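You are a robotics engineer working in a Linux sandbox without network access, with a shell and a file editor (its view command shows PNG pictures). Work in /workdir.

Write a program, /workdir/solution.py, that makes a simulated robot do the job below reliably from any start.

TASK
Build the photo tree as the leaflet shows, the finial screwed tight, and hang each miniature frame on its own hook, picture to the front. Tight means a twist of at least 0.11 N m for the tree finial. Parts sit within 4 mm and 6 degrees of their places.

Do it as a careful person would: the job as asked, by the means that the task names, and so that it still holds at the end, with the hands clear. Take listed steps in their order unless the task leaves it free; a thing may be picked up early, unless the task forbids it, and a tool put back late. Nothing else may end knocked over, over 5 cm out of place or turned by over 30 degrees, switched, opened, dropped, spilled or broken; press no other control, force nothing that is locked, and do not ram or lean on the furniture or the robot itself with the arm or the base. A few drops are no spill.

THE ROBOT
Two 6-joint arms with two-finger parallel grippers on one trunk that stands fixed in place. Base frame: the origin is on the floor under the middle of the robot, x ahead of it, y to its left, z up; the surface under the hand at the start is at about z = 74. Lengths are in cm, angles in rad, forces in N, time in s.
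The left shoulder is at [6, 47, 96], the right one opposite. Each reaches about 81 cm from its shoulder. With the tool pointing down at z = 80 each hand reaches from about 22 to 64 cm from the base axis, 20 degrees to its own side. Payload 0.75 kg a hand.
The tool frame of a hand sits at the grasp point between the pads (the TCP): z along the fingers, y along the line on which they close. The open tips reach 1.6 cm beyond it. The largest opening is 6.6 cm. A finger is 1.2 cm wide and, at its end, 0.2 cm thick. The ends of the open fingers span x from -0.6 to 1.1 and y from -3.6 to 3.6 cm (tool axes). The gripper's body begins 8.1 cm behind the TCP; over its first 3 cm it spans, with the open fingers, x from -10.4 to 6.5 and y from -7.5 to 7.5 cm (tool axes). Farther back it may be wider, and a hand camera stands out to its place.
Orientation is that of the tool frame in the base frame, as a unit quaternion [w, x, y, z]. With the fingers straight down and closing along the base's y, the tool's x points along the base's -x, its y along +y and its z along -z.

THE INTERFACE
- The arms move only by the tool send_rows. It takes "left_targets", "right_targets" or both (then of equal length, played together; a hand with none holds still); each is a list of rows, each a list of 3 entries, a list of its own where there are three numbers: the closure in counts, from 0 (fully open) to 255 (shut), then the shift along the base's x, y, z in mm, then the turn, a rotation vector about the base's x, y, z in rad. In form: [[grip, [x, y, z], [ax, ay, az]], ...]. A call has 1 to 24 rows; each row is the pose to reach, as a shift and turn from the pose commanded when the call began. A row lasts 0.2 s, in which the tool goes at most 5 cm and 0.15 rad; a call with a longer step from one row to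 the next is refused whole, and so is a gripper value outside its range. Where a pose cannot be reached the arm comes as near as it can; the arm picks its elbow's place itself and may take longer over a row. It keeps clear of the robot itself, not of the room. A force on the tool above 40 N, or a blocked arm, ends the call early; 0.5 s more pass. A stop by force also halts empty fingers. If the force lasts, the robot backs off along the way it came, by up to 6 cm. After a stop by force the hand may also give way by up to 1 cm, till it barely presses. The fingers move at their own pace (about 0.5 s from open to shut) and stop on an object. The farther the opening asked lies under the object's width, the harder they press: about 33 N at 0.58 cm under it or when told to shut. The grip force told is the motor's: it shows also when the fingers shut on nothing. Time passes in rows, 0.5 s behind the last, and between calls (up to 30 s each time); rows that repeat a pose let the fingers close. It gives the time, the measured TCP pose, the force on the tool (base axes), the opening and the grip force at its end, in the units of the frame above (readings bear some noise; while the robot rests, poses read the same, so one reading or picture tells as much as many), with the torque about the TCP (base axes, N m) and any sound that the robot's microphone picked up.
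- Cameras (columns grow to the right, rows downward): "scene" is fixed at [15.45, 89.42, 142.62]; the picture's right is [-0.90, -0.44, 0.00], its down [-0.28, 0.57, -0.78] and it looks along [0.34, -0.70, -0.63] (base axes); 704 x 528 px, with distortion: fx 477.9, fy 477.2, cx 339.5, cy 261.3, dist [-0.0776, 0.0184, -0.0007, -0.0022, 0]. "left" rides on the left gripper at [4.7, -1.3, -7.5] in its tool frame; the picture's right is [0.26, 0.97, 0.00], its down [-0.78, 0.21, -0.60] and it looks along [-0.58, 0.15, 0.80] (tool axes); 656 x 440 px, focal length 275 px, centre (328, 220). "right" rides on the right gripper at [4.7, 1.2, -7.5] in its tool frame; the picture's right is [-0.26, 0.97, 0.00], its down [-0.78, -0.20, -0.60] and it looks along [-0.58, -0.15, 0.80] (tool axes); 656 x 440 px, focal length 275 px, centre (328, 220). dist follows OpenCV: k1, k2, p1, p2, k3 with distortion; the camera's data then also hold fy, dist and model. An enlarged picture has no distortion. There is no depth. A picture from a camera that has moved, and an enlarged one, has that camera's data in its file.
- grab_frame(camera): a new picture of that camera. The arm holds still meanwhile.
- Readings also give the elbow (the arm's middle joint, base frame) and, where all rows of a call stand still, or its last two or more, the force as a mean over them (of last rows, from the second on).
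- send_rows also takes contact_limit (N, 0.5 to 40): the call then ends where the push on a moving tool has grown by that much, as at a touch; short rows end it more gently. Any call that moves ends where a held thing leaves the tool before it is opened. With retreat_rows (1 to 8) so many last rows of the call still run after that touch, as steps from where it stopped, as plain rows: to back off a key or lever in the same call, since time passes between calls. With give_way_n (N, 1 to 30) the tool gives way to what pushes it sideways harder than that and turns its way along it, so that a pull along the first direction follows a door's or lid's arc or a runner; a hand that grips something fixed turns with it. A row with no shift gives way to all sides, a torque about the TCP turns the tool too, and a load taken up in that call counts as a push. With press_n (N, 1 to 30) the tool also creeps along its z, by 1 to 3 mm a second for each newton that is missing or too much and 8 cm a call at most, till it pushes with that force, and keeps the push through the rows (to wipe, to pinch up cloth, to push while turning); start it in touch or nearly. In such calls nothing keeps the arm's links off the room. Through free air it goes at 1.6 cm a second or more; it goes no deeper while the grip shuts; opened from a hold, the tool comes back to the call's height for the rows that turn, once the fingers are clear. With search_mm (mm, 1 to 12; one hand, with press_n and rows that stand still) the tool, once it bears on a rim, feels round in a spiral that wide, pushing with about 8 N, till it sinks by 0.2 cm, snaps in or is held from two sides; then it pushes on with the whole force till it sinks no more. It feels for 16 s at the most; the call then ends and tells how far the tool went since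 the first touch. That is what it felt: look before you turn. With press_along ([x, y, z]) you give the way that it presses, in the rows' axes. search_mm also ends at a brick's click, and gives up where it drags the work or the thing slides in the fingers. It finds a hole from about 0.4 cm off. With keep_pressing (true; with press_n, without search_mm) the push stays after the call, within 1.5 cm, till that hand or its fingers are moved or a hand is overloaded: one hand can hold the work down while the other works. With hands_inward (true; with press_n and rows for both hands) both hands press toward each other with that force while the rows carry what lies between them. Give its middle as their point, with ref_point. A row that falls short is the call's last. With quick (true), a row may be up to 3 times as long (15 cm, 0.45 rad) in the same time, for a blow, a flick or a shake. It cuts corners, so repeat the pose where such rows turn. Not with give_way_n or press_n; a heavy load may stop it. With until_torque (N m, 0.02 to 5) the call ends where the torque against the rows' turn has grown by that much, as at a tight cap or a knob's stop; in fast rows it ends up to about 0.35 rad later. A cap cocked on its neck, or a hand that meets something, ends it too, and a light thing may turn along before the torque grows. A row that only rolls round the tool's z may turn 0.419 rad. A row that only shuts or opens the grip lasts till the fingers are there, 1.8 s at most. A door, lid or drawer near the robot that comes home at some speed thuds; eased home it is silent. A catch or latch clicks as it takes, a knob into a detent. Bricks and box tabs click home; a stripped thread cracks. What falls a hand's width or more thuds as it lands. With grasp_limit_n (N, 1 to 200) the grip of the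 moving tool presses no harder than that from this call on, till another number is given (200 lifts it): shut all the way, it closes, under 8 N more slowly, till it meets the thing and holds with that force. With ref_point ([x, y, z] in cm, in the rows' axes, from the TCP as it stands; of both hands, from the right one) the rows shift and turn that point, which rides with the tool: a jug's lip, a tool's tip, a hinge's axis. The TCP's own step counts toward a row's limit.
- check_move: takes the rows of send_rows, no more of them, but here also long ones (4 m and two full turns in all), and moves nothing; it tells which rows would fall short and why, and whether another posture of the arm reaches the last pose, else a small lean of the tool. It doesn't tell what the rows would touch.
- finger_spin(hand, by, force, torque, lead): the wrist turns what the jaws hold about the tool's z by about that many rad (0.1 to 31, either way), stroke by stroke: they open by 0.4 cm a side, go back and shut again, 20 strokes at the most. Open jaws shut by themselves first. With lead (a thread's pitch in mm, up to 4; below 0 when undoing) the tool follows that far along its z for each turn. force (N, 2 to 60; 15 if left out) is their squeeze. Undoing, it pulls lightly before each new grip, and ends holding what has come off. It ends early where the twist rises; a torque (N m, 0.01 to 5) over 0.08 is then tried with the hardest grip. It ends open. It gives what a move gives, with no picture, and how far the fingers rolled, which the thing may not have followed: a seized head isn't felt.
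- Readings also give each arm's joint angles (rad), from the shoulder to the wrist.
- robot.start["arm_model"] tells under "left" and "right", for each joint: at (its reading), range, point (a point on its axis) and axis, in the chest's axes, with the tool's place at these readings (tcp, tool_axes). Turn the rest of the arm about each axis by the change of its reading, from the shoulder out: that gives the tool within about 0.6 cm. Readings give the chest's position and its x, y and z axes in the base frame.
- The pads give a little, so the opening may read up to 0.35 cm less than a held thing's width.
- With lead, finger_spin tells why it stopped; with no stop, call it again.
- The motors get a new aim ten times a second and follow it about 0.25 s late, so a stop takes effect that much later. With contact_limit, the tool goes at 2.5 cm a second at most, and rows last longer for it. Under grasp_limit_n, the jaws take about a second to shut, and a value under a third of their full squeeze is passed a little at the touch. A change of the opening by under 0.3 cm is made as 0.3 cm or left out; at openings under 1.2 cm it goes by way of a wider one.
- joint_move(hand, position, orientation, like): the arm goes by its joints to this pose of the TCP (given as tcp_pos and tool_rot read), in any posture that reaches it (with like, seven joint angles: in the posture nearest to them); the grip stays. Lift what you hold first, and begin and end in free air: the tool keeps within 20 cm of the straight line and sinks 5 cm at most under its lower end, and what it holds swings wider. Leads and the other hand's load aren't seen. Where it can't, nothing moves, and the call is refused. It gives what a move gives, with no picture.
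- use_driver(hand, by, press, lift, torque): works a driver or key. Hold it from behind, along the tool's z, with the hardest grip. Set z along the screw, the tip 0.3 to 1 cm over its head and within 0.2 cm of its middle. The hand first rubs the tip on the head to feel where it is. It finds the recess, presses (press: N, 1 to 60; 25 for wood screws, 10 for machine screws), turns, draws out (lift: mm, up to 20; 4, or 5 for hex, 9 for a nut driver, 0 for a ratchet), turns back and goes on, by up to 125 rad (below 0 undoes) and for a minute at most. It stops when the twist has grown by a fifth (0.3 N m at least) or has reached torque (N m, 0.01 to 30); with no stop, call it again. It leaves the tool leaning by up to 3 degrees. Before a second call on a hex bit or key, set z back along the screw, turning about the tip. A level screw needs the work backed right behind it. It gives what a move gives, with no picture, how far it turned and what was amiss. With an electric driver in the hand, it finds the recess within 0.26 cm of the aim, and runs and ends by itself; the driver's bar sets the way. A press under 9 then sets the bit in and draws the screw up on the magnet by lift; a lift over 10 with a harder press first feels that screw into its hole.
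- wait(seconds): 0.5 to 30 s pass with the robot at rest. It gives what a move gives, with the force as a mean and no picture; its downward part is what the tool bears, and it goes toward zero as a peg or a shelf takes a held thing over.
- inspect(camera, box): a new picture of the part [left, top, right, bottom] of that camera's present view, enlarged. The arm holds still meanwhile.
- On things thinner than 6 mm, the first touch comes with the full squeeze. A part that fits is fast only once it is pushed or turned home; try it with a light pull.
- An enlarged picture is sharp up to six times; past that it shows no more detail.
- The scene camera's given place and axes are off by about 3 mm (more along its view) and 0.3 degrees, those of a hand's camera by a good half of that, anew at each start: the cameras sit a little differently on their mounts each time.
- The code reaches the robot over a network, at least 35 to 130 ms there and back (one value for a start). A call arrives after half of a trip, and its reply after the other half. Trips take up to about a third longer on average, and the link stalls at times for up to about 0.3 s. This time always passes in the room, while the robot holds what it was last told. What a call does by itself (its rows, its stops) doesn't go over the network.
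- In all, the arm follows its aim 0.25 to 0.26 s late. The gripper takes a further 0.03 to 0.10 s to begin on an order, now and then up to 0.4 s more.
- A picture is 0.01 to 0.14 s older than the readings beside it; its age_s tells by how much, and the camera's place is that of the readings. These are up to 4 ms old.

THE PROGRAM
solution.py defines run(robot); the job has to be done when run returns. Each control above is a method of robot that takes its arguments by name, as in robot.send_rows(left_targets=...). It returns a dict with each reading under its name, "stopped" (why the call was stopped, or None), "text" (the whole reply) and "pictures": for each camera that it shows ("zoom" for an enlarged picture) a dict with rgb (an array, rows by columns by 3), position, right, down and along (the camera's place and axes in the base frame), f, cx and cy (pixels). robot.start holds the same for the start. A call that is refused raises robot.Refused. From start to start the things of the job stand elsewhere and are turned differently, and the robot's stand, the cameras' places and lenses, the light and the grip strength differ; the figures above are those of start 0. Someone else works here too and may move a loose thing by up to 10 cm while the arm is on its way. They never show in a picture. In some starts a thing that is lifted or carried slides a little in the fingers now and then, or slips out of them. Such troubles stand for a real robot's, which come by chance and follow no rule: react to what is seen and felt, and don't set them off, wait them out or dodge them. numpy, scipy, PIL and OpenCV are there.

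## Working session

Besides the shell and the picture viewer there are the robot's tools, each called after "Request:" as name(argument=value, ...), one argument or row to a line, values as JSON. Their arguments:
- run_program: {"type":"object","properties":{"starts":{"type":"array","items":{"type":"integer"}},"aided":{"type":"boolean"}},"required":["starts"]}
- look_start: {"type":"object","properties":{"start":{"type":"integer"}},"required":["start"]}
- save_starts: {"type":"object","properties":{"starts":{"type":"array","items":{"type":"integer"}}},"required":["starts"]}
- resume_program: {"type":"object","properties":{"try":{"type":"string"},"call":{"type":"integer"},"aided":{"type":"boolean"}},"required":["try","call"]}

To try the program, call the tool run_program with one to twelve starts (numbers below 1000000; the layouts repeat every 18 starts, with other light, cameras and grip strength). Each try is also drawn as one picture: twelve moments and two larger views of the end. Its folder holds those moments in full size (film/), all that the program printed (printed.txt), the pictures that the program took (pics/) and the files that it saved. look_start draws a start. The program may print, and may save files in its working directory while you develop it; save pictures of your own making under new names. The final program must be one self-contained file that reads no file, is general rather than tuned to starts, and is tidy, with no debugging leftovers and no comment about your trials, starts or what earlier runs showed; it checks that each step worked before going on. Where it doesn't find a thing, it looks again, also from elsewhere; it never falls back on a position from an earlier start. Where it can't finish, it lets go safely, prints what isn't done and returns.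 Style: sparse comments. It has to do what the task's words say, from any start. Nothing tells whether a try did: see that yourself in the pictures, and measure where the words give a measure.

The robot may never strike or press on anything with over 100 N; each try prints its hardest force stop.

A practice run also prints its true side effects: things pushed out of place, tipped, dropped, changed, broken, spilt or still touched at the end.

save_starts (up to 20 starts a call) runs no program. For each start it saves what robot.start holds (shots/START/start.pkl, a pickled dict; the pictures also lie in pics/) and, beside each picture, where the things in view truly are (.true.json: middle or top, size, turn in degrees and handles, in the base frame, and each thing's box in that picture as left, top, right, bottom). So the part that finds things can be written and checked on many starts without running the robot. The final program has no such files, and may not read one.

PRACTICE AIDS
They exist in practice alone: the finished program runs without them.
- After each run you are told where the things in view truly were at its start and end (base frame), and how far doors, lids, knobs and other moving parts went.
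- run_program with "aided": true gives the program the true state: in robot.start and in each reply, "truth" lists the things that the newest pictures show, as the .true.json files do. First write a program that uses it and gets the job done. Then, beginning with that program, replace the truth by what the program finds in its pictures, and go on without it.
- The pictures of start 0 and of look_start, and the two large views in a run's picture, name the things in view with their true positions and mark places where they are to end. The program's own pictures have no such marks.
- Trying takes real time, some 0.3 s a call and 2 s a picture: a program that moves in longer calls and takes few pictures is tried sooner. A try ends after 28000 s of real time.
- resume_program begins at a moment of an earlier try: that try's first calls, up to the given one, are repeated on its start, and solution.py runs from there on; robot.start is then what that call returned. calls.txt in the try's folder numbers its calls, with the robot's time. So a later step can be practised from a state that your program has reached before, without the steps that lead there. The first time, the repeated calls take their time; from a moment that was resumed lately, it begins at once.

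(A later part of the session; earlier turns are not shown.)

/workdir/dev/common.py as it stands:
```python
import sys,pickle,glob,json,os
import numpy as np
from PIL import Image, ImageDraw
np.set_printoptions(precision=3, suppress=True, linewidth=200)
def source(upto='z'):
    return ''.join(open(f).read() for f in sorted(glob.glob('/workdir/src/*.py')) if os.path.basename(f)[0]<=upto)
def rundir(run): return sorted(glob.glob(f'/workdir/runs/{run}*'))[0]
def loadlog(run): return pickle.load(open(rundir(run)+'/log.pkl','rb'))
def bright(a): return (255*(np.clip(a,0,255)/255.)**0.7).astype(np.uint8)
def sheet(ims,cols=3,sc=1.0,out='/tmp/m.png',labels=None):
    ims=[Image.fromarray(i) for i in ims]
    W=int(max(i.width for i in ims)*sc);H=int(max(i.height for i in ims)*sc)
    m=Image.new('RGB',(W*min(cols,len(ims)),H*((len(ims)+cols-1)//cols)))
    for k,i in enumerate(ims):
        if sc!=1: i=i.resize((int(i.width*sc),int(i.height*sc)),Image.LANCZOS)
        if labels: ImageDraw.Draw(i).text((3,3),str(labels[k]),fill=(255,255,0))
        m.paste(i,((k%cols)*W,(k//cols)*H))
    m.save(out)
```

View /tmp/m.png

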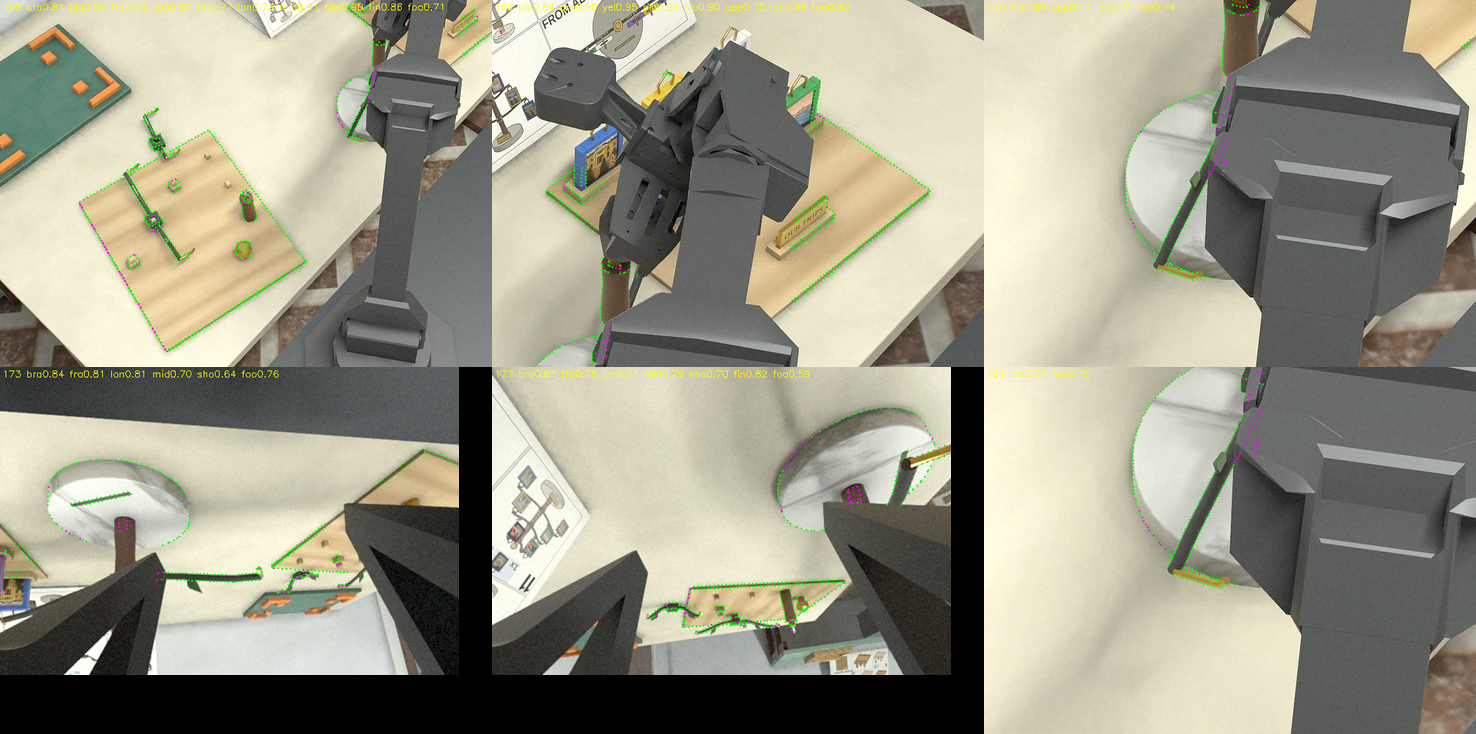

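```bash
cd /workdir; grep -v candidate runs/035_start1/notes.txt | grep -n -E 'FINAL|review|RELOCATE|TROUBLE|WEAK|twists|rests|pinned' | tail -32 | cut -c1-200; echo; grep -v candidate runs/035_start2/notes.txt | grep -E 'FINAL|TROUBLE|twists|tight' | head -70 | cut -c1-160; grep -n LINK src/*.py
```

```text
271:[607] twists [-1.58 -0.35 -0.  ] -0.006100299487431597
277:[629] WEAK [('red', array([0.87, 0.8 , 0.2 ]))]
278:[632] WEAK [('red', array([0.87, 0.8 , 0.22]))]
279:[635] WEAK [('red', array([0.87, 0.79, 0.21]))]
357:[829] WEAK [('middle', array([0.75, 0.86, 0.35]))]
378:[885] WEAK [('white', array([0.33, 0.25, 0.25]))]
397:[927] WEAK [('purple', array([0.32, 0.22]))]
401:[935] WEAK [('purple', array([0.37, 0.31]))]
407:[947] review {'white': '0.36'}
408:[948] review {'white': '0.35'}
409:[952] FINAL [-2.29 -2.26] [-1.78 -1.25 -2.81] [-5, -2, -3, 0, -4, -5] 15
413:[966] twists [-1.54  1.01 -2.21] 0.002594391763014606
414:[969] twists [-0.16  5.76  7.56] -0.0162759710061028
415:[972] twists [-0.31  3.33 -3.5 ] 0.043707790293365974
416:[975] twists [-0.42  3.28 -0.6 ] -0.019021240817650675
417:[976] twists [-0.22  3.68 -0.  ] -0.02355068416738255
424:[989] review {'red': '0.38', 'threa': '0.17', 'short': '0.43', 'finia': '0.34'}
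425:[990] review {'red': '0.31', 'threa': '0.33', 'short': '0.45', 'finia': '0.38'}
426:[991] RELOCATE threaded trunk
427:[998] rests ['14:0.33', '92:0.35', '93:0.35', '90:0.34', '24:0.29'] 2
428:[1015] rests ['16:0.32', '96:0.35', '98:0.34', '92:0.34', '25:0.27'] 2
429:[1018] rests ['16:0.28', '103:0.40', '105:0.40', '103:0.40', '101:0.40'] 1
430:[1027] rests ['22:0.29', '89:0.40', '90:0.41', '88:0.40', '92:0.35'] 2
431:[1037] rests ['13:0.38', '79:0.51', '84:0.52', '83:0.49', '81:0.45'] 1
432:[1042] rests ['17:0.32', '87:0.44', '84:0.46', '83:0.46', '92:0.37'] 2
433:[1049] rests ['14:0.27', '99:0.41', '103:0.40', '104:0.40', '101:0.38'] 1
434:[1052] rests ['8:0.37', '95:0.40', '99:0.39', '99:0.41', '98:0.41'] 1
435:[1075] rests ['7:0.39', '99:0.36', '87:0.35', '115:0.37', '83:0.37'] 1
436:[1104] rests ['6:0.32', '96:0.41', '94:0.38', '96:0.43', '98:0.40'] 1
437:[1119] rests ['4:0.32', '90:0.44', '94:0.45', '90:0.45', '90:0.35'] 1
438:[1122] rests ['13:0.36', '88:0.37', '95:0.38', '92:0.37', '83:0.37'] 2
439:[1138] TROUBLE Trouble('the threaded trunk is nowhere to be seen') 

[57] TROUBLE Stopped('stopped in row 7 (right hand): the held thing left the tool; the commanded pose is now the measured one') 
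[601] tight [0.06 0.16 0.2  0.33]
[601] SNAP tight
[604] twists [-4.3  -7.69 -7.02] 0.014606064071377009
[607] twists [4.24 4.19 8.05] -0.05313187960403728
[610] twists [ 3.02 -1.65 -3.12] 0.020821149196620058
[613] twists [ 3.74 -0.33 -0.61] -0.08651316495248498
[614] twists [ 3.94  0.08 -0.  ] -0.04103091066225667
[673] TROUBLE Trouble('the red has moved') 
[944] TROUBLE Trouble('the white does not sit right') 
[1038] FINAL [-2.29 -2.32] [ 2.69 -2.05 -2.46] [5, 2, 1, -3, -6, -5] 15
[1053] twists [ 2.85 -1.66 -3.61] 0.04473192231187906
[1056] twists [5.69 5.59 7.51] -0.059036413449795364
[1059] twists [ 5.37  0.74 -3.55] 0.05738564171193189
[1062] twists [5.59 1.1  0.12] -0.072073075397176
[1063] twists [ 5.55  1.02 -0.  ] -0.04193282870081441
[1079] FINAL [-0.05 -0.05] [ 5.6   1.15 -0.25] [9, 5, 10, 0, 0, 0] 15
[1093] twists [ 5.5   0.92 -0.38] 0.033355693098303954
[1096] twists [5.78 5.05 7.84] -0.02838270997114603
[1099] twists [ 5.82  1.33 -3.48] 0.019034031116348712
[1102] twists [ 5.73  1.16 -0.61] -0.0011302333912925854
[1103] twists [ 5.93  1.56 -0.  ] -0.0342624259213651
[1121] FINAL [-0.07 -0.04] [5.78 1.27 0.19] [9, 5, 0, 0, 0, -7] 15
[1135] twists [ 5.67  1.16 -0.18] -0.0021718790638610578
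[1138] twists [5.94 4.84 7.89] -0.011806674473795414
[1141] twists [ 5.9   0.64 -3.78] 0.05336254355457558
[1144] twists [ 5.81  0.31 -0.29] -0.0766510321253802
[1145] twists [ 5.91  0.5  -0.  ] -0.05906751618559713
[1163] FINAL [ 0.03 -0.  ] [5.98 0.56 0.36] [9, 6, 2, 0, 4, -1] 15
[1176] twists [5.85 0.49 1.14] -0.05524487161569219
[1179] twists [6.06 3.59 7.3 ] -0.10988634843406629
[1182] twists [ 5.92  0.69 -3.49] 0.05709054503723963
[1185] twists [ 5.69  0.36 -0.87] -0.037126084227043485
[1186] twists [ 5.98  0.95 -0.  ] -0.030973710403943547
[1202] FINAL [ 0.03 -0.06] [ 5.83  0.54 -1.18] [9, 6, 8, -1, 0, -1] 15
[1215] twists [ 5.76  0.44 -0.92] -0.021472622361028853
[1218] twists [6.15 4.7  7.47] -0.09568370660186015
[1221] twists [ 6.09  2.28 -1.78] 0.07894897400289112
[1224] twists [ 5.96  2.08 -1.39] -0.02845971855112524
[1225] twists [ 6.42  3.01 -0.  ] -0.0036498075929084673
[1241] FINAL [ 0.01 -0.08] [ 6.15  2.48 -0.21] [9, 6, 3, 1, 2, 0] 15
[1257] twists [ 5.85  2.04 -0.92] -0.024116204634346293
[1260] twists [6.84 6.11 8.16] -0.042152810870699435
[1263] twists [ 5.95  0.43 -3.24] 0.010721871822640096
[1266] twists [ 6.32  1.39 -0.63] -0.03755196214068803
[1267] twists [ 6.53  1.81 -0.  ] -0.04076760679750541
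[1284] FINAL [-0.03 -0.07] [6.61 2.12 0.03] [9, 6, 2, 1, -2, 0] 15
[1299] twists [5.93 3.03 0.39] -0.01564782830467829
[1302] twists [6.61 7.09 8.09] -0.05757808727029947
[1305] twists [ 6.44  2.46 -4.  ] 0.01334053826384347
[1308] twists [ 6.29  2.07 -0.45] -0.011875159595744257
[1309] twists [ 6.44  2.37 -0.  ] -0.02270329611095313
[1325] FINAL [-0.   -0.06] [ 6.6   1.29 -0.38] [9, 6, 1, 1, 1, 0] 15
[1338] twists [ 6.16  2.09 -0.13] 0.0004071541288131327
[1341] twists [6.62 6.2  7.28] -0.039993516190898803
[1344] twists [ 6.4   3.25 -3.52] 0.02845671284435686
[1347] twists [ 6.29  2.87 -0.84] -0.0417065262874695
[1348] twists [ 6.57  3.42 -0.  ] 0.002463559108810833
[1360] FINAL [ 0.   -0.09] [ 6.52  2.66 -0.15] [9, 6, 9, 2, 0, 0] 15
[1373] twists [ 6.17  2.33 -0.42] 0.04815829134775702
[1376] twists [6.42 6.32 8.18] -0.023593515258820565
[1379] twists [ 6.33  3.31 -3.39] 0.06769951885051279
[1382] twists [ 6.12  2.93 -0.36] -0.041904502883213554
[1383] twists [ 6.24  3.18 -0.  ] -0.01844837902335263
src/c_parts.py:91:LINK = Model([drum(-4, 36, 4.5, 4.5, "hand", 8, drawn=False)])
src/f_arm.py:140:            shapes += [(LINK, pointing(a, b - a), 0.0) for a, b in ((points[1], points[2]), (points[2], points[3]))]
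```

```bash
cd /workdir; sed -n 375,424p runs/035_start1/notes.txt | cut -c1-200; C=4 S=0.55 python3 dev/show.py 035_start1 946 948 950 952 976 980 982 984 986 988 990 991
```

```text
[856] confirm white 0.62 [-0.1  0.   0.1]
[858] gripped white 5.1 5.2 [ 0.3 -0.2 -0.1  0.   0.2  0.1]
[862] in hand white 0.67 [-0.2  0.7 -0.4 -0.8  1.  -0.2]
[862] SNAP white in hand
[862] plan white right goal [-1.    0.02  0.    0.01  0.87 -0.49] 1.3
[867] measure 0.41 0.84 [ -2.  -35.9   8.8  -1.5   0.1   0.4] slid [-0.1  0.   0.3  0.3  0.6  0.1] doubt 0.029
[871] measure 0.64 0.85 [ -0.7 -23.9  10.1   2.6  -0.2   0.1] slid [ 0.  -0.   1.4  0.  -2.7 -0.1] doubt 0.025
[874] measure 0.66 0.82 [ 0.4 -0.   8.6  0.1 -0.2  0.1] slid [-0.2 -0.   0.2  0.  -0.  -0.1] doubt 0.023
[878] measure 0.71 0.82 [-0.9  0.3  1.3 -0.2  0.1 -0.3] slid [ 0.1  0.1 -0.  -0.   0.1  0. ] doubt 0.023
[882] tree [-2.23 -1.64] [-1.61 -1.1  -2.64] [0.37 0.37 0.51]
[885] WEAK [('white', array([0.33, 0.25, 0.25]))]
[887] tree [-2.29 -1.86] [-1.61 -1.51 -2.77] [0.3  0.33 0.63]
[889] tree [-2.34 -1.93] [-1.7  -1.44 -0.68] [0.53 0.55 0.58]
[892] left white 0.49 [-0.3 -7.8 -0.7  0.   0.2 -1. ]
[892] SNAP purple
[892] plan purple right goal [ 1.    0.    0.    0.    0.41 -0.91] 3.8
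[897] confirm purple 0.55 [-0.1 -0.  -0.1]
[901] confirm purple 0.55 [-0.1  0.2 -0.1]
[904] gripped purple 5.1 5.2 [ 0.4  0.5 -0.6 -0.   0.1 -0. ]
[907] in hand purple 0.64 [ 0.3  0.   0.4 -0.7  0.8 -0.5]
[907] SNAP purple in hand
[907] plan purple right goal [ 1.   -0.   -0.01 -0.01  0.4  -0.92] 2.7
[911] measure 0.66 0.67 [  1.5 -34.2  18.2  -0.6   0.3  -0.3] slid [ 2.1  0.1 -5.4  0.1 -1.   0. ] doubt 0.050
[913] measure 0.71 0.79 [  0.1 -25.4   9.1   0.4   0.3  -0.2] slid [-0.8 -0.2  1.7  0.2  0.4  0.2] doubt 0.059
[915] measure 0.78 0.81 [-1.2  1.   9.4  0.3 -0.1 -0. ] slid [ 0.1 -0.1 -0.1  0.1 -0.   0. ] doubt 0.062
[917] measure 0.78 0.79 [ 0.1  0.2  3.6 -0.2  0.1  0.5] slid [-0.  -0.   0.1  0.   0.1 -0. ] doubt 0.060
[921] tree [-2.29 -2.27] [-3.17 -1.23 -3.06] [0.18 0.42 0.6 ]
[923] tree [-2.37 -2.24] [-2.12 -1.52 -6.16] [0.34 0.51 0.61]
[925] tree [-2.39 -2.23] [-2.04 -1.48 -6.81] [0.17 0.41 0.42]
[927] WEAK [('purple', array([0.32, 0.22]))]
[929] tree [-2.38 -2.23] [-2.01 -1.44 -7.06] [0.31 0.45 0.45]
[931] tree [-2.36 -2.23] [-2.02 -1.53 -6.87] [0.35 0.41 0.49]
[933] tree [-2.36 -2.23] [-2.01 -1.53 -7.19] [0.35 0.42 0.45]
[935] WEAK [('purple', array([0.37, 0.31]))]
[937] tree [-2.34 -2.25] [-2.01 -1.37 -4.26] [0.31 0.61 0.65]
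[939] tree [-2.35 -2.24] [-2.11 -1.55 -6.97] [0.1  0.41 0.46]
[941] tree [-2.37 -2.25] [-2.08 -1.57 -5.21] [0.35 0.59 0.66]
[943] left purple 0.75 [  2.7 -10.2  -0.1  -2.   -2.5  -2.2]
[946] tree [-2.34 -2.22] [-1.83 -1.36 -2.84] [0.38 0.53 0.59]
[947] review {'white': '0.36'}
[948] review {'white': '0.35'}
[952] FINAL [-2.29 -2.26] [-1.78 -1.25 -2.81] [-5, -2, -3, 0, -4, -5] 15
[956] confirm finial 0.70 [ 0.1  0.2 -0.3]
[960] confirm finial 0.68 [-0.  0. -0.]
[963] gripped finial 2.46 2.56 [ 0.  -0.4 -0.9  0.2 -0.1 -0.1]
[966] twists [-1.54  1.01 -2.21] 0.002594391763014606
[969] twists [-0.16  5.76  7.56] -0.0162759710061028
[972] twists [-0.31  3.33 -3.5 ] 0.043707790293365974
[975] twists [-0.42  3.28 -0.6 ] -0.019021240817650675
[976] twists [-0.22  3.68 -0.  ] -0.02355068416738255
```

View /tmp/m.png

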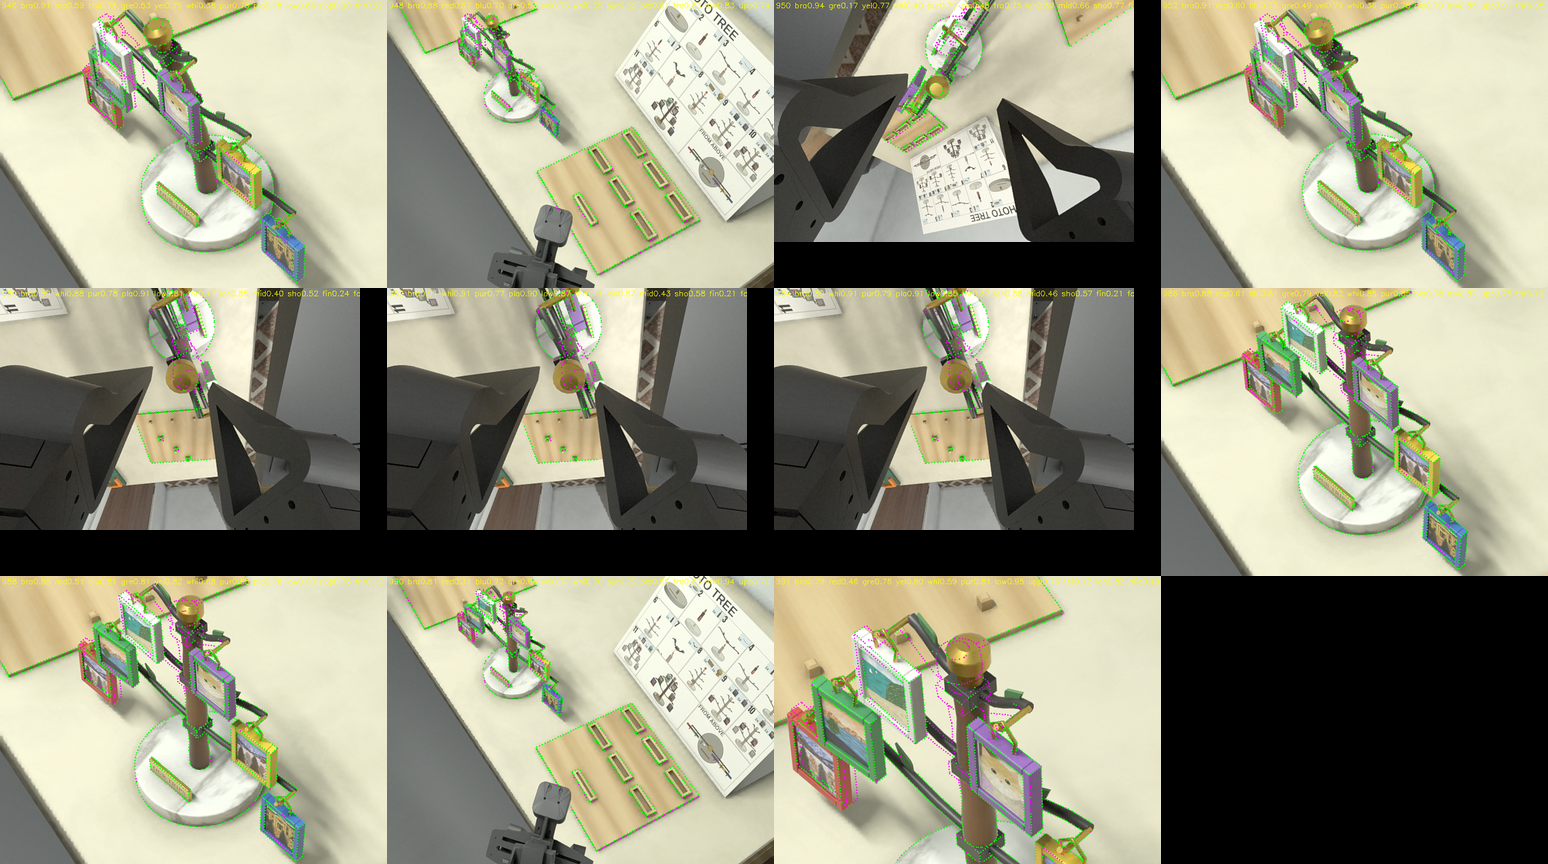

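```bash
cd /workdir; grep -v candidate runs/035_start6/notes.txt | awk -F'[][]' '$2>=370 && $2<=740' | cut -c1-170 | head -170
```

```text
[373] confirm plate 0.57 [-0.1 -0.   0. ]
[376] gripped plate 5.87 6.0 [ 0.9  0.8  0.3  0.  -0.3  0.1]
[379] in hand plate 0.83 [-0.7  3.3  0.1  1.5 -1.6  1.6]
[379] SNAP plate in hand
[379] plan plate right goal [-1.   -0.04 -0.   -0.03  0.73 -0.69] 0.9
[382] measure 0.82 0.71 [-3.1 -1.6 28.2  0.8  0.4 -0.6] slid [-0.2 -0.2  1.   0.3 -0.6  0.1] doubt 0.040
[384] measure 0.81 0.69 [-0.4 -0.2 11.9 -0.4  0.1 -0.4] slid [ 0.  -0.   0.   0.1  0.2  0. ] doubt 0.056
[386] ready [-0.2  0.2  9.8 -0.1 -0.5 -0. ]
[387]   down [-1.8  1.8  9.4  0.4  0.2 -0.2] [-0.2, 2.4, 4.7]
[388]   down [-0.5  1.3  7.5  0.6 -0.4  0.6] [-0.2, 6.0, 6.0]
[389]   down [-1.5  2.3  7.8  0.2  0.3  0.2] [-4.3, -11.5, 9.8]
[390]   down [-1.6  2.4  7.6  0.9 -0.   0.3] [0.7, -1.4, 8.6]
[391] measure 0.84 0.73 [-1.9  2.6  8.2  0.6 -0.   0.1] slid [ 0.1 -0.  -0.   0.2  0.4  0. ] doubt 0.059
[394] measure 0.82 0.76 [ 0.8  0.4 12.6  0.5  0.1 -0.1] slid [-0.1 -0.   0.1  0.1 -0.4  0. ] doubt 0.058
[397] ready [-0.2  0.1  7.8 -0.1 -0.4 -0.1]
[398]   down [-0.3  1.8  7.9  0.5 -0.1 -0.2] [0.0, 1.5, 5.2]
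[399]   down [-0.6  2.2  7.2  0.6 -0.4  0.8] [-0.4, 3.6, 8.4]
[400] measure 0.82 0.76 [-1.3  2.1  7.9  0.4 -0.5  0.8] slid [-0.  -0.1 -0.2  0.1  0.2 -0.1] doubt 0.058
[403] measure 0.82 0.80 [ 1.2  0.  13.5  0.2  0.3 -0.3] slid [-0.1 -0.   0.1  0.1 -0.2 -0.1] doubt 0.058
[406] ready [ 0.9 -0.3  8.3 -0.  -0.  -0.2]
[407]   down [ 1.   0.6  7.2  0.  -0.2  0.1] [-6.3, -10.3, 7.6]
[408]   down [-0.2  1.6  7.2  0.7  0.4 -0.2] [-4.5, -4.0, 9.8]
[409]   down [-0.5  2.   7.2  0.2  0.2 -0.2] [-7.2, -9.6, 11.5]
[410] measure 0.81 0.74 [-1.   0.2  7.4 -2.4  0.2 -0.1] slid [ 0.8  0.  -0.9 -0.   2.6  0.1] doubt 0.061
[413] measure 0.82 0.78 [ 0.3  0.9 13.4  0.5  0.  -0.1] slid [-0.2 -0.   0.2  0.  -0.4 -0. ] doubt 0.059
[415] ready [-0.3  1.   9.6 -0.2 -0.1  0.2]
[416]   down [-1.3  1.8  8.2  0.5  0.2  0.2] [0.7, 2.3, 6.2]
[417]   down [-1.3  1.8  8.   0.2 -0.1  0.5] [-5.0, -9.8, 8.9]
[418]   down [-1.3  2.   7.8  0.5 -0.3  0.8] [0.1, -0.2, 9.9]
[419] measure 0.85 0.75 [-1.7  1.5  8.1  0.2 -0.2  0.8] slid [ 0.1 -0.  -0.1  0.   0.3  0. ] doubt 0.058
[422] measure 0.83 0.82 [ 0.5  0.2 12.2  0.3 -0.1  0.1] slid [-0.1 -0.   0.1 -0.  -0.3 -0. ] doubt 0.058
[424] ready [-1.  -0.1  8.3 -0.1 -0.2  0.1]
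[425]   down [-1.6  1.1  8.   0.5  0.2  0.2] [-1.4, 2.6, 5.3]
[426]   down [-1.5  0.7  7.7  0.3 -0.3  0.7] [-2.1, -8.5, 8.0]
[427] measure 0.84 0.73 [-2.2  0.4  8.1  0.1 -0.2  0.7] slid [ 0.  -0.  -0.1  0.   0.2 -0. ] doubt 0.058
[431] measure 0.83 0.80 [ 0.9  0.2 13.1  0.2 -0.1 -0.1] slid [-0.  -0.   0.  -0.  -0.2 -0. ] doubt 0.058
[439] ready [-1.4 -0.4 10.6 -0.2  0.2 -0.3]
[440]   down [-1.1  1.2  9.   0.4  0.1 -0.1] [-1.3, -2.7, 3.8]
[441]   down [ 0.7  0.5  7.3  0.5 -0.3  0.2] [0.1, 0.9, 5.3]
[442]   down [-1.6  0.6  6.5 -0.1  0.7 -0.5] [-4.8, -13.1, 6.4]
[443]   down [-2.   1.   6.   0.3  1.  -0.8] [-2.1, -6.4, 9.6]
[444] measure 0.80 0.74 [-2.6  0.5  6.7 -0.9  1.1 -0.7] slid [ 0.3 -0.  -0.3  0.   1.2  0. ] doubt 0.063
[448] measure 0.83 0.74 [ 1.  -0.7 12.4  0.8 -0.1  0.1] slid [-0.3 -0.   0.2 -0.  -0.9 -0. ] doubt 0.059
[450] ready [-0.2 -0.3  9.1 -0.3  0.2 -0.3]
[451]   down [-1.2  1.2  8.   0.  -0.2  0.4] [-3.0, -5.0, 6.3]
[452]   down [-1.3  1.7  8.   0.3 -0.   0.4] [0.4, 2.4, 6.3]
[453]   down [-1.3  2.3  8.1  0.7  0.1  0.3] [1.7, 2.3, 8.8]
[454] measure 0.84 0.71 [-2.   2.2  8.3  0.5  0.2  0.3] slid [ 0.  -0.  -0.  -0.   0.2 -0. ] doubt 0.059
[455] TROUBLE Trouble('the plate does not go in') 
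[455] SNAP trouble
[456] tree [-11.35   5.29] [0.96 1.29 0.75] [0.85 0.88 0.89]
[457] review {}
[458] review {}
[458] SNAP plate
[458] plan plate right goal [-1.   -0.05  0.01 -0.04  0.75 -0.66] 0.9
[461] measure 0.84 0.80 [-0.9  1.3 29.7  0.6 -0.1 -0.1] slid [-0.1  0.   0.1  0.  -0.3  0. ] doubt 0.044
[464] measure 0.82 0.79 [-0.4 -0.6 11.7  0.2  0.1  0.3] slid [ 0.  -0.  -0.  -0.   0.1 -0. ] doubt 0.057
[468] ready [-0.6 -0.4  9.7 -0.1  0.1 -0. ]
[469]   down [-0.1  0.6  6.8  0.1  0.1 -0.3] [-3.1, -8.9, 6.0]
[470]   down [-0.7  0.9  6.4  0.3  0.7 -0.6] [-3.2, -0.4, 8.8]
[471]   down [-0.8  1.5  6.1  0.2  0.9 -0.5] [-2.2, 0.6, 9.8]
[472] measure 0.81 0.78 [-1.1  0.6  6.8 -1.5  0.9 -0.5] slid [ 0.4  0.  -0.6 -0.   1.7  0.1] doubt 0.061
[475] measure 0.85 0.82 [ 0.7  0.6 13.1  1.  -0.2  0.1] slid [-0.2 -0.   0.2  0.  -0.7  0. ] doubt 0.058
[478] ready [-0.2  0.5  9.4 -0.   0.1 -0.3]
[479]   down [-0.4  0.9  7.1  0.2  0.2 -0.2] [-2.5, 0.4, 7.6]
[480]   down [-0.6  1.   7.   0.3  0.4 -0.3] [-1.7, 0.4, 8.4]
[481]   down [-0.8  1.1  7.1  0.1  0.  -0. ] [-7.7, -18.2, 13.8]
[482] measure 0.83 0.79 [-1.3  0.4  7.4 -1.6  0.2 -0. ] slid [ 0.4  0.  -0.6 -0.   1.7  0.1] doubt 0.061
[485] measure 0.85 0.80 [ 1.3  0.4 12.5  0.8 -0.1 -0.1] slid [-0.2 -0.   0.2 -0.  -0.7  0. ] doubt 0.058
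[489] ready [ 1.3 -0.   8.8 -0.  -0.3 -0.4]
[490]   down [ 0.2  0.5  7.4  0.3 -0.   0.1] [-0.6, 2.5, 6.1]
[491]   down [-0.4  1.1  6.8  0.3  0.6 -0.1] [-3.9, -6.6, 7.9]
[492]   down [-0.2  1.2  6.7  0.1  0.6 -0.4] [-3.3, -11.1, 10.4]
[493] measure 0.82 0.80 [-0.8  0.7  7.  -0.7  0.7 -0.4] slid [ 0.2  0.  -0.2 -0.   0.9  0. ] doubt 0.062
[497] measure 0.88 0.83 [-0.1  1.1 14.4  1.2  0.6 -0.2] slid [-0.2 -0.   0.2  0.  -0.8  0. ] doubt 0.059
[500] ready [-0.   0.4  9.6 -0.4 -0.1 -0.3]
[501]   down [ 0.2  0.4  7.8  0.  -0.2  0.2] [-1.0, 2.3, 5.7]
[502]   down [-0.4  1.1  7.3  0.2  0.4 -0.2] [-7.0, -16.8, 12.3]
[503]   down [-1.   1.9  6.8  0.5  0.6 -0.4] [-5.9, -11.8, 13.9]
[504] measure 0.82 0.78 [-1.2  0.7  7.1 -1.5  0.6 -0.4] slid [ 0.4  0.  -0.7  0.   2.   0. ] doubt 0.061
[508] measure 0.86 0.76 [ 0.4  0.9 12.7  0.7  0.4  0.3] slid [-0.2 -0.   0.3  0.1 -0.6  0. ] doubt 0.059
[514] ready [ 0.1 -0.2  9.  -0.1  0.3 -0.1]
[515]   down [-2.   0.6  7.   0.2  0.1 -0.1] [-2.1, -13.4, 6.4]
[516]   down [-3.2  0.8  6.6  0.4  0.7 -0.3] [-4.5, -9.0, 9.2]
[517]   down [-3.2  0.9  6.6  0.4  0.6 -0.3] [-1.4, 1.4, 6.8]
[518] measure 0.84 0.80 [-3.8  0.6  7.1 -0.1  0.8 -0.3] slid [ 0.2 -0.  -0.1 -0.   0.4  0. ] doubt 0.062
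[521] measure 0.87 0.81 [ 0.6  0.1 13.4  0.6 -0.2  0.2] slid [-0.2 -0.   0.2  0.  -0.5 -0. ] doubt 0.059
[523] ready [-0.6 -1.   9.4 -0.3  0.1  0.1]
[524]   down [-0.8  0.8  7.4  0.4  0.3  0. ] [-1.7, -8.3, 6.2]
[525]   down [-1.   1.   7.3  0.4  0.3 -0.1] [-1.8, -8.1, 6.8]
[526]   down [-1.1  1.2  7.2  0.5  0.4 -0.1] [-0.2, 1.5, 8.5]
[527] measure 0.83 0.80 [-1.8  0.5  7.4 -0.4  0.5 -0.1] slid [ 0.2 -0.  -0.2  0.   0.8 -0. ] doubt 0.060
[530] measure 0.87 0.87 [ 1.6  1.3 13.2  0.8  0.1 -0.2] slid [-0.2 -0.   0.2 -0.  -0.8 -0. ] doubt 0.058
[535] ready [ 0.4  0.8  9.4  0.  -0.3 -0.2]
[536]   down [-2.2  0.6  8.4  0.4  0.3  0. ] [-0.4, 1.6, 3.7]
[537]   down [-1.7  0.   7.4  0.4  0.1  0.4] [-1.9, -6.7, 8.3]
[538]   down [-2.   0.9  6.8  0.1  0.9 -0.5] [-4.1, -12.3, 9.1]
[539] measure 0.83 0.80 [-2.7  0.5  7.  -0.7  0.9 -0.4] slid [ 0.2 -0.  -0.2  0.   0.8 -0. ] doubt 0.062
[540] TROUBLE Trouble('the plate does not go in') 
[540] SNAP trouble
[541] tree [-11.45   5.44] [0.87 1.25 0.69] [0.85 0.88 0.88]
[542] review {}
[543] review {}
[543] SNAP plate
[543] plan plate right goal [-1.   -0.05  0.01 -0.05  0.8  -0.6 ] 0.7
[546] measure 0.85 0.85 [-0.3 -0.1 30.3  0.9  0.1 -0.2] slid [-0.2 -0.   0.3 -0.1 -1.  -0. ] doubt 0.044
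[549] measure 0.87 0.83 [-0.1  1.2 12.7  0.   0.2 -0. ] slid [ 0.  0. -0.  0.  0. -0.] doubt 0.057
[553] ready [-0.1  0.4 11.  -0.1 -0.   0.4]
[554]   down [-2.2 -0.3  8.9  0.3  0.2  0.3] [-2.6, -13.2, 5.8]
[555]   down [-1.6 -0.4  7.7  0.1  0.3 -0. ] [-3.9, -9.1, 5.4]
[556]   down [-1.6  1.1  6.3  0.4  1.  -0.5] [-3.3, -3.2, 8.1]
[557]   down [-1.7  1.2  6.4  0.2  0.8 -0.4] [-6.3, -7.7, 10.6]
[558]   down [-1.6  1.2  6.6  0.4  0.7 -0.3] [-4.1, -6.3, 11.5]
[559] measure 0.83 0.80 [-2.   0.7  7.1 -0.6  0.7 -0.3] slid [ 0.2  0.  -0.4  0.   1.1 -0. ] doubt 0.062
[563] measure 0.86 0.86 [ 2.1 -1.7 11.6 -0.  -0.2 -0.4] slid [-0.1 -0.   0.1  0.1 -0.3  0. ] doubt 0.058
[566] ready [-0.1 -0.5  9.   0.  -0.  -0.3]
[567]   down [-0.4 -0.1  7.8  0.1  0.1 -0.3] [-5.0, -10.4, 7.9]
[568]   down [-1.4  1.   7.   0.4  0.7 -0.1] [-1.5, -1.2, 7.2]
[569]   down [-1.4  1.2  6.7  0.5  0.5 -0.4] [-3.5, -6.4, 10.2]
[570] measure 0.84 0.80 [-2.2  0.6  7.1 -0.   0.6 -0.4] slid [ 0.1 -0.  -0.1 -0.   0.5  0. ] doubt 0.061
[574] measure 0.88 0.86 [ 0.2  0.1 14.2  0.7  0.1  0. ] slid [-0.2 -0.   0.2  0.  -0.6  0. ] doubt 0.057
[577] ready [ 0.2  0.2  9.3 -0.2  0.1  0.1]
[578]   down [-1.8  1.4  9.3  0.7  0.5  0.2] [1.3, 0.1, 4.9]
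[579]   down [-0.6  0.9  7.4  0.5 -0.6  0.8] [-0.9, -1.3, 6.4]
[580]   down [-0.4  0.9  7.5  0.3 -0.6  0.6] [-0.1, -3.4, 9.2]
[581]   down [-0.4  1.6  7.8  0.9 -0.4  0.8] [-2.6, 3.3, 9.6]
[582] measure 0.86 0.81 [-0.8  1.4  7.8  0.8 -0.3  0.7] slid [-0.   0.  -0.   0.1  0.1  0. ] doubt 0.057
[585] measure 0.87 0.86 [ 0.8  0.6 13.3 -0.1  0.1 -0.5] slid [-0.  0.  0.  0.  0. -0.] doubt 0.058
[589] ready [-0.2  1.2  9.4  0.2 -0.5 -0.1]
[590]   down [ 0.7  2.1  7.8  0.4 -0.1  0. ] [-0.9, 2.8, 4.4]
[591]   down [ 0.5  2.3  7.8  0.4 -0.1  0.2] [-2.1, -4.8, 8.7]
[592]   down [-0.1  2.6  7.9  0.5  0.2  0.1] [-0.4, -5.2, 10.2]
[593] measure 0.87 0.84 [-0.7  2.4  8.2  0.3  0.3  0.1] slid [ 0.1 -0.  -0.1  0.   0.2  0. ] doubt 0.059
[596] measure 0.87 0.85 [ 0.5  1.  13.5 -0.2  0.  -0.3] slid [-0.1 -0.   0.1  0.  -0.2 -0. ] doubt 0.059
[601] ready [-0.4  0.4  8.8 -0.1 -0.1  0. ]
[602]   down [-2.1  0.6  8.5  0.   0.   0. ] [-1.6, -7.5, 6.2]
[603]   down [-2.4  1.2  7.8  0.6  0.4  0.3] [0.4, 3.6, 5.2]
[604] measure 0.87 0.82 [-3.1  1.1  8.3  0.1  0.5  0.4] slid [ 0.1 -0.  -0.1 -0.   0.4 -0. ] doubt 0.057
[608] measure 0.87 0.86 [ 1.5 -0.1 12.9  0.4  0.2 -0.5] slid [-0.1  0.   0.1 -0.  -0.4  0. ] doubt 0.058
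[611] ready [-0.4 -1.  10.2 -0.1 -0.  -0.1]
[612]   down [-0.1 -0.4  7.5  0.2 -0.1 -0. ] [-0.9, -0.3, 5.2]
[613]   down [-0.6  1.   7.3  0.5 -0.2  0.3] [-2.4, -3.5, 10.0]
[614]   down [-0.8  1.   7.2  0.5  0.2  0.1] [-2.2, -7.0, 9.7]
[615] measure 0.83 0.81 [-1.2  0.4  7.6 -0.3  0.3  0.1] slid [ 0.2  0.  -0.2  0.   0.7  0. ] doubt 0.060
[619] measure 0.86 0.85 [ 1.5  0.7 12.6  0.9 -0.  -0.2] slid [-0.2 -0.   0.2 -0.1 -0.8 -0. ] doubt 0.058
[623] ready [ 0.3  0.6  9.1  0.1 -0.5  0.1]
[624]   down [ 1.7  0.6  7.6  0.5 -0.3  0.3] [-0.4, 3.9, 5.8]
[625]   down [ 1.5  0.9  7.6  0.2 -0.1 -0.1] [-3.5, -13.4, 11.4]
[626]   down [ 0.2  2.3  7.4  0.3 -0.4  0.2] [-4.1, -13.9, 12.8]
[627] measure 0.87 0.84 [-0.5  2.1  7.9  0.2 -0.3  0.1] slid [ 0.   0.  -0.   0.   0.2 -0. ] doubt 0.059
[628] TROUBLE Trouble('the plate does not go in') 
[628] SNAP trouble
[629] tree [-11.43   5.41] [0.76 1.13 0.55] [0.88 0.88 0.88]
[630] review {}
[631] review {}
[631] SNAP plate
[631] plan plate right goal [-1.   -0.05  0.01 -0.05  0.79 -0.61] 0.8
[634] measure 0.85 0.82 [-1.3  0.6 29.   0.7  0.1  0.2] slid [-0.1  0.   0.1 -0.1 -0.5 -0. ] doubt 0.043
[638] measure 0.86 0.84 [-0.1 -0.2 11.1 -0.5 -0.4  0. ] slid [ 0.  -0.  -0.1  0.   0.2 -0. ] doubt 0.058
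[641] ready [-0.1  0.2  8.4  0.  -0.2 -0.1]
[642]   down [ 0.1  0.6  7.3  0.4 -0.   0.1] [0.0, 3.3, 4.9]
[643]   down [-0.1  0.9  7.2  0.5  0.1  0. ] [-5.1, -11.9, 11.9]
[644]   down [ 1.1  0.7  1.8 -0.2  0.4 -0.5] [-3.3, -8.8, 7.5]
[645]   down [ 0.5  1.1 -0.5  0.3  0.2 -0.4] [-5.0, -9.2, 13.0]
[646]   down [ 0.2  1.4 -0.7  0.6  0.1 -0.2] [-5.6, -7.5, 13.8]
[647] measure 0.83 0.82 [-0.1  1.1  0.   0.8  0.1 -0.2] slid [-0.1 -0.  -0.3  0.1 -0.2 -0.1] doubt 0.064
[651] left plate 0.78 [-0.   0.4  0.   2.8 -0.1  0.6]
[651] SNAP finial
[651] plan finial left goal [ 1.    0.    0.    0.    0.5  -0.87] 2.3
[654] ASTRAY [-0.1   0.4  -0.2   0.08  0.07 -0.02] [0.62 0.52 1.26 0.23 1.62 0.19] stopped in row 18 (left hand): the force on the tool passed its limit at 47 N (the read
```

```bash
cd /workdir; cat src/c_parts.py; cat > dev/stat_insert.py <<'E'
import sys,glob,re,collections
st=collections.defaultdict(list)
for pat in sys.argv[1:]:
  for f in sorted(glob.glob(f'/workdir/runs/{pat}*/notes.txt')):
    n=0
    for l in open(f):
        if ' ready ' in l: n+=1
        m=re.match(r'\[\d+\] left ([a-z ]+) \d',l)
        if m and n: st[m.group(1)].append(n); n=0
for k,v in st.items(): print(k,' '.join(map(str,v)))
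E
python3 dev/stat_insert.py 03
```

```text
# ---------------------------------------------------------------- the kit and the hands

KNOTS = {"long": ((4.11, 0.82), (11.23, 2.38), (14.0, 2.6)),
         "middle": ((3.08, 0.8), (7.76, 2.38), (9.5, 2.6)),
         "short": ((2.09, 0.73), (4.24, 2.38), (5.0, 2.6))}
TRUNK_TOP, HUB_TOP, FOOT_TOP, BOARD_TOP, BAIL_TOP = 6.3, 1.2, 2.0, 0.6, 7.85
SLOT_Y, SLOT_DEPTH = -4.2, 0.8
TRUNK_SPOTS = {"lower trunk": (9.5, 3.5), "upper trunk": (9.5, 10.5), "threaded trunk": (9.5, -3.5)}
SEATS = {"long": (-10, 0), "middle": (-4, 4), "short": (2, 8.5)}
HOLDERS = grid((1.05, 9.57), (-8.33, 0, 8.33))[:, ::-1]
PLATE_SPOT = (0, -7.5)
# From the leaflet: each frame's branch and side (-1 is left, seen from the front).
HOOKS = {"red": ("long", -1), "blue": ("long", 1), "green": ("middle", -1), "yellow": ("middle", 1),
         "white": ("short", -1), "purple": ("short", 1)}
# What each piece of the stem goes onto, at what height, and how deep.
STACK = {"lower trunk": ("foot", FOOT_TOP, 1.6), "long": ("lower trunk", TRUNK_TOP, 2.8),
         "upper trunk": ("lower trunk", TRUNK_TOP + HUB_TOP, 1.6), "middle": ("upper trunk", TRUNK_TOP, 2.8),
         "threaded trunk": ("upper trunk", TRUNK_TOP + HUB_TOP, 1.6), "short": ("threaded trunk", TRUNK_TOP, 2.2)}
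ORDER = [*STACK, "plate", "finial", *HOOKS]


def tenon(z0, z1):
    square = grid((-1, 1), (-1, 1))
    rings = ((0.45, z0), (0.45, z1 - 0.2), (0.31, z1))
    return Solid(np.vstack([np.c_[square * r, np.full(4, z)] for r, z in rings]), "brass")


def trunk_model(threaded):
    wood = [drum(0, 2.0, 1.094, 1.093, "bark", ends=(True, False)),
            drum(2.0, 3.9, 1.093, 0.978, "bark", ends=(False, False)),
            drum(3.9, TRUNK_TOP, 0.978, 1.086, "bark", ends=(False, True))]
    stud = [tenon(TRUNK_TOP, 7.47), drum(7.47, 8.47, 0.29, 0.29, "steel", 16, (False, True))]
    return Model(wood + (stud if threaded else [tenon(TRUNK_TOP, 9.1)]), rectangle(0.98, 0.98, 0 * Z, -Z))


def branch_model(knots):
    solids = [box((2.19, 2.19, HUB_TOP), Z * HUB_TOP / 2, "iron")]
    for side in (-1, 1):
        x, z = side * knots[-1][0], knots[-1][1]
        solids += wire([(side * 0.9, 0, 0.6)] + [(side * a, 0, b) for a, b in knots], 0.345, "iron")
        solids += wire([(x, 0, z), (x, -2.2, z), (x, -2.6, z + 0.5)], 0.19, "brass")
        leaf = [(side * (0.39 * abs(x) + a), y, b) for a, b in ((0.85, 1.4), (0.95, 2.3), (2.45, 3.3), (1.9, 1.7)) for y in (0.1, 0.3)]
        solids.append(Solid(leaf, "green", drawn=False))
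    return Model(solids, rectangle(0.98, 0.98, Z * HUB_TOP) + rectangle(0.98, 0.98, 0 * Z, -Z))


def frame_model(colour):
    bail = [(-0.8, 0, 5.8), (-1.0, 0, 6.87), (0, 0, BAIL_TOP), (1.0, 0, 6.87), (0.8, 0, 5.8)]
    return Model([box((5.2, 0.92, 5.8), Z * 2.9, colour)] + wire(bail, 0.11, "brass"),
                 [edge for face in (Y, -Y) for edge in rectangle(4.03, 4.65, 0.46 * face + 2.9 * Z, face)])


def board_model(depth, blocks):
    solids = [box(size, (x, y, BOARD_TOP + size[2] / 2), "wood") for size, (x, y) in blocks]
    return Model([box((25, depth, BOARD_TOP), Z * BOARD_TOP / 2, "wood")] + solids, spacing=0.7)


FOOT = Model([lathe(((6.99, 0), (6.99, 1.86), (6.85, FOOT_TOP)), "marble", 72), tenon(FOOT_TOP, 3.6)],
             rectangle(6.12, 0.48, np.array([0, SLOT_Y, FOOT_TOP])))
FINIAL = Model([drum(0, 1.11, 0.8, 0.8, "brass", ends=(True, False)), drum(2.95, 3.0, 0.76, 0.7, "brass", ends=(False, True)),
                lathe(((0.8, 1.11), (1.29, 1.49), (1.29, 2.54), (0.7, 3.0)), "brass", 32)], spacing=0.3)
PLATE = Model([box((6.0, 0.36, 2.8), Z * 1.4, "brass")])
PLAIN_TRUNK, THREADED_TRUNK = trunk_model(False), trunk_model(True)
BRANCHES = {name: branch_model(knots) for name, knots in KNOTS.items()}
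FRAMES = {colour: frame_model(colour) for colour in HOOKS}
BRANCH_BOARD = board_model(31, [((1.55, 1.55, 1.2), at) for at in SEATS.values()])
FRAME_BOARD = board_model(24, [((6.4, 2.2, 0.97), at) for at in HOLDERS] + [((7.2, 1.6, 0.8), PLATE_SPOT)])

FINGER = np.array([[.81, 0, 1.65], [-.17, 0, 1.62], [.81, .19, 1.65], [-.17, .19, 1.62],
                   [2.3, .52, -4], [-2.6, .67, -5], [1.92, 2.72, -4], [-2.6, 3.0, -5]])
KNUCKLE = np.array([[x, y, z] for y in (0.6, 2.9) for x, z in (
    (2.0, -3.9), (2.7, -4.3), (3.0, -5.0), (2.8, -5.7), (2.0, -8.1), (-3.6, -8.1), (-3.0, -4.6))])
PINCH = np.array([0.32, 0.0, 1.15])
OPEN = 6.59
PALM = [box((6.6, 15.0, 3.0), (0.2, 0, -9.6), "hand", drawn=False),
        box((7.0, 7.0, 8.0), (0, 0, -14.5), "hand", drawn=False),
        box((8.4, 5.2, 6.0), (-6.2, 0, -11.1), "hand", drawn=False)]


@lru_cache(maxsize=None)
def finger_model(opening):
    return Model([Solid((shape + Y * opening / 2) * (1, side, 1), "hand", creases=False, drawn=shape is FINGER)
                  for side in (-1, 1) for shape in (FINGER, KNUCKLE)], spacing=0.8)


@lru_cache(maxsize=None)
def palm_model(side):
    return Model(PALM + [box((3.2, 2.4, 2.6), (5.0, -1.35 * side, -8.2), "hand", drawn=False)], spacing=1.2)


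LINK = Model([drum(-4, 36, 4.5, 4.5, "hand", 8, drawn=False)])
PLATFORM = Model([box((45, 126, 23), (-5.2, 0, 71.5), "hand", drawn=False)])
TABLE_TOP = Model([box((122, 74, 14), (0, 37, -7), "table", drawn=False)])
# The space behind the frame board, where the leaflet leans, from the middle of the table's front edge.
LEAFLET = Model([Solid(np.array([(x, y, z) for x in (-6, 61) for y, z in ((39, 0), (74, 0), (50, 28), (74, 28))]),
                       "mark", drawn=False)])


lower trunk 1 1 2 1 1 1 42 1 1 1 1 1 1 1 1 1 1 1 1 1 1 1 1 1 1 1 1 1
long 1 1 1 1 1 2 1 1 1 1 1 1 1 1 1 1 1 1 1 1 2 1 1 1 1 1 1 1
upper trunk 1 2 1 1 1 1 1 1 2 1 1 4 5 1 1 1 1 1 1 1 1 2 1 1 1
middle 1 1 1 1 1 1 1 1 1 1 1 1 1 1 1 1 1 1 1 1 1 1 1 1
threaded trunk 1 1 1 1 1 1 1 2 1 1 1 2 1 1 2 1 1 1 1 1 1 1 2 1 1
short 1 1 1 1 1 1 1 1 1 1 1 1 1 1 1 1 1 1 1 1 1 1
plate 1 4 3 7 3 2 2 5 1 2 2 3 9 3 1 1 1 1 1 22 1
finial 1 1 1 1 1 1 1 1 1 1 1 1 1 1 1 3 1 1
red 1
```

```bash
cd /workdir; C=3 S=0.8 python3 dev/show.py 035_start6 390 391 410 444 647 650; grep -n '^39[01] \|^41[0] \|^64[67] ' runs/035_start6/calls.txt
```

```text
390:390 584.0 s send_rows
391:391 584.1 s inspect
410:410 611.4 s inspect
646:646 949.9 s send_rows
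647:647 950.0 s inspect
```

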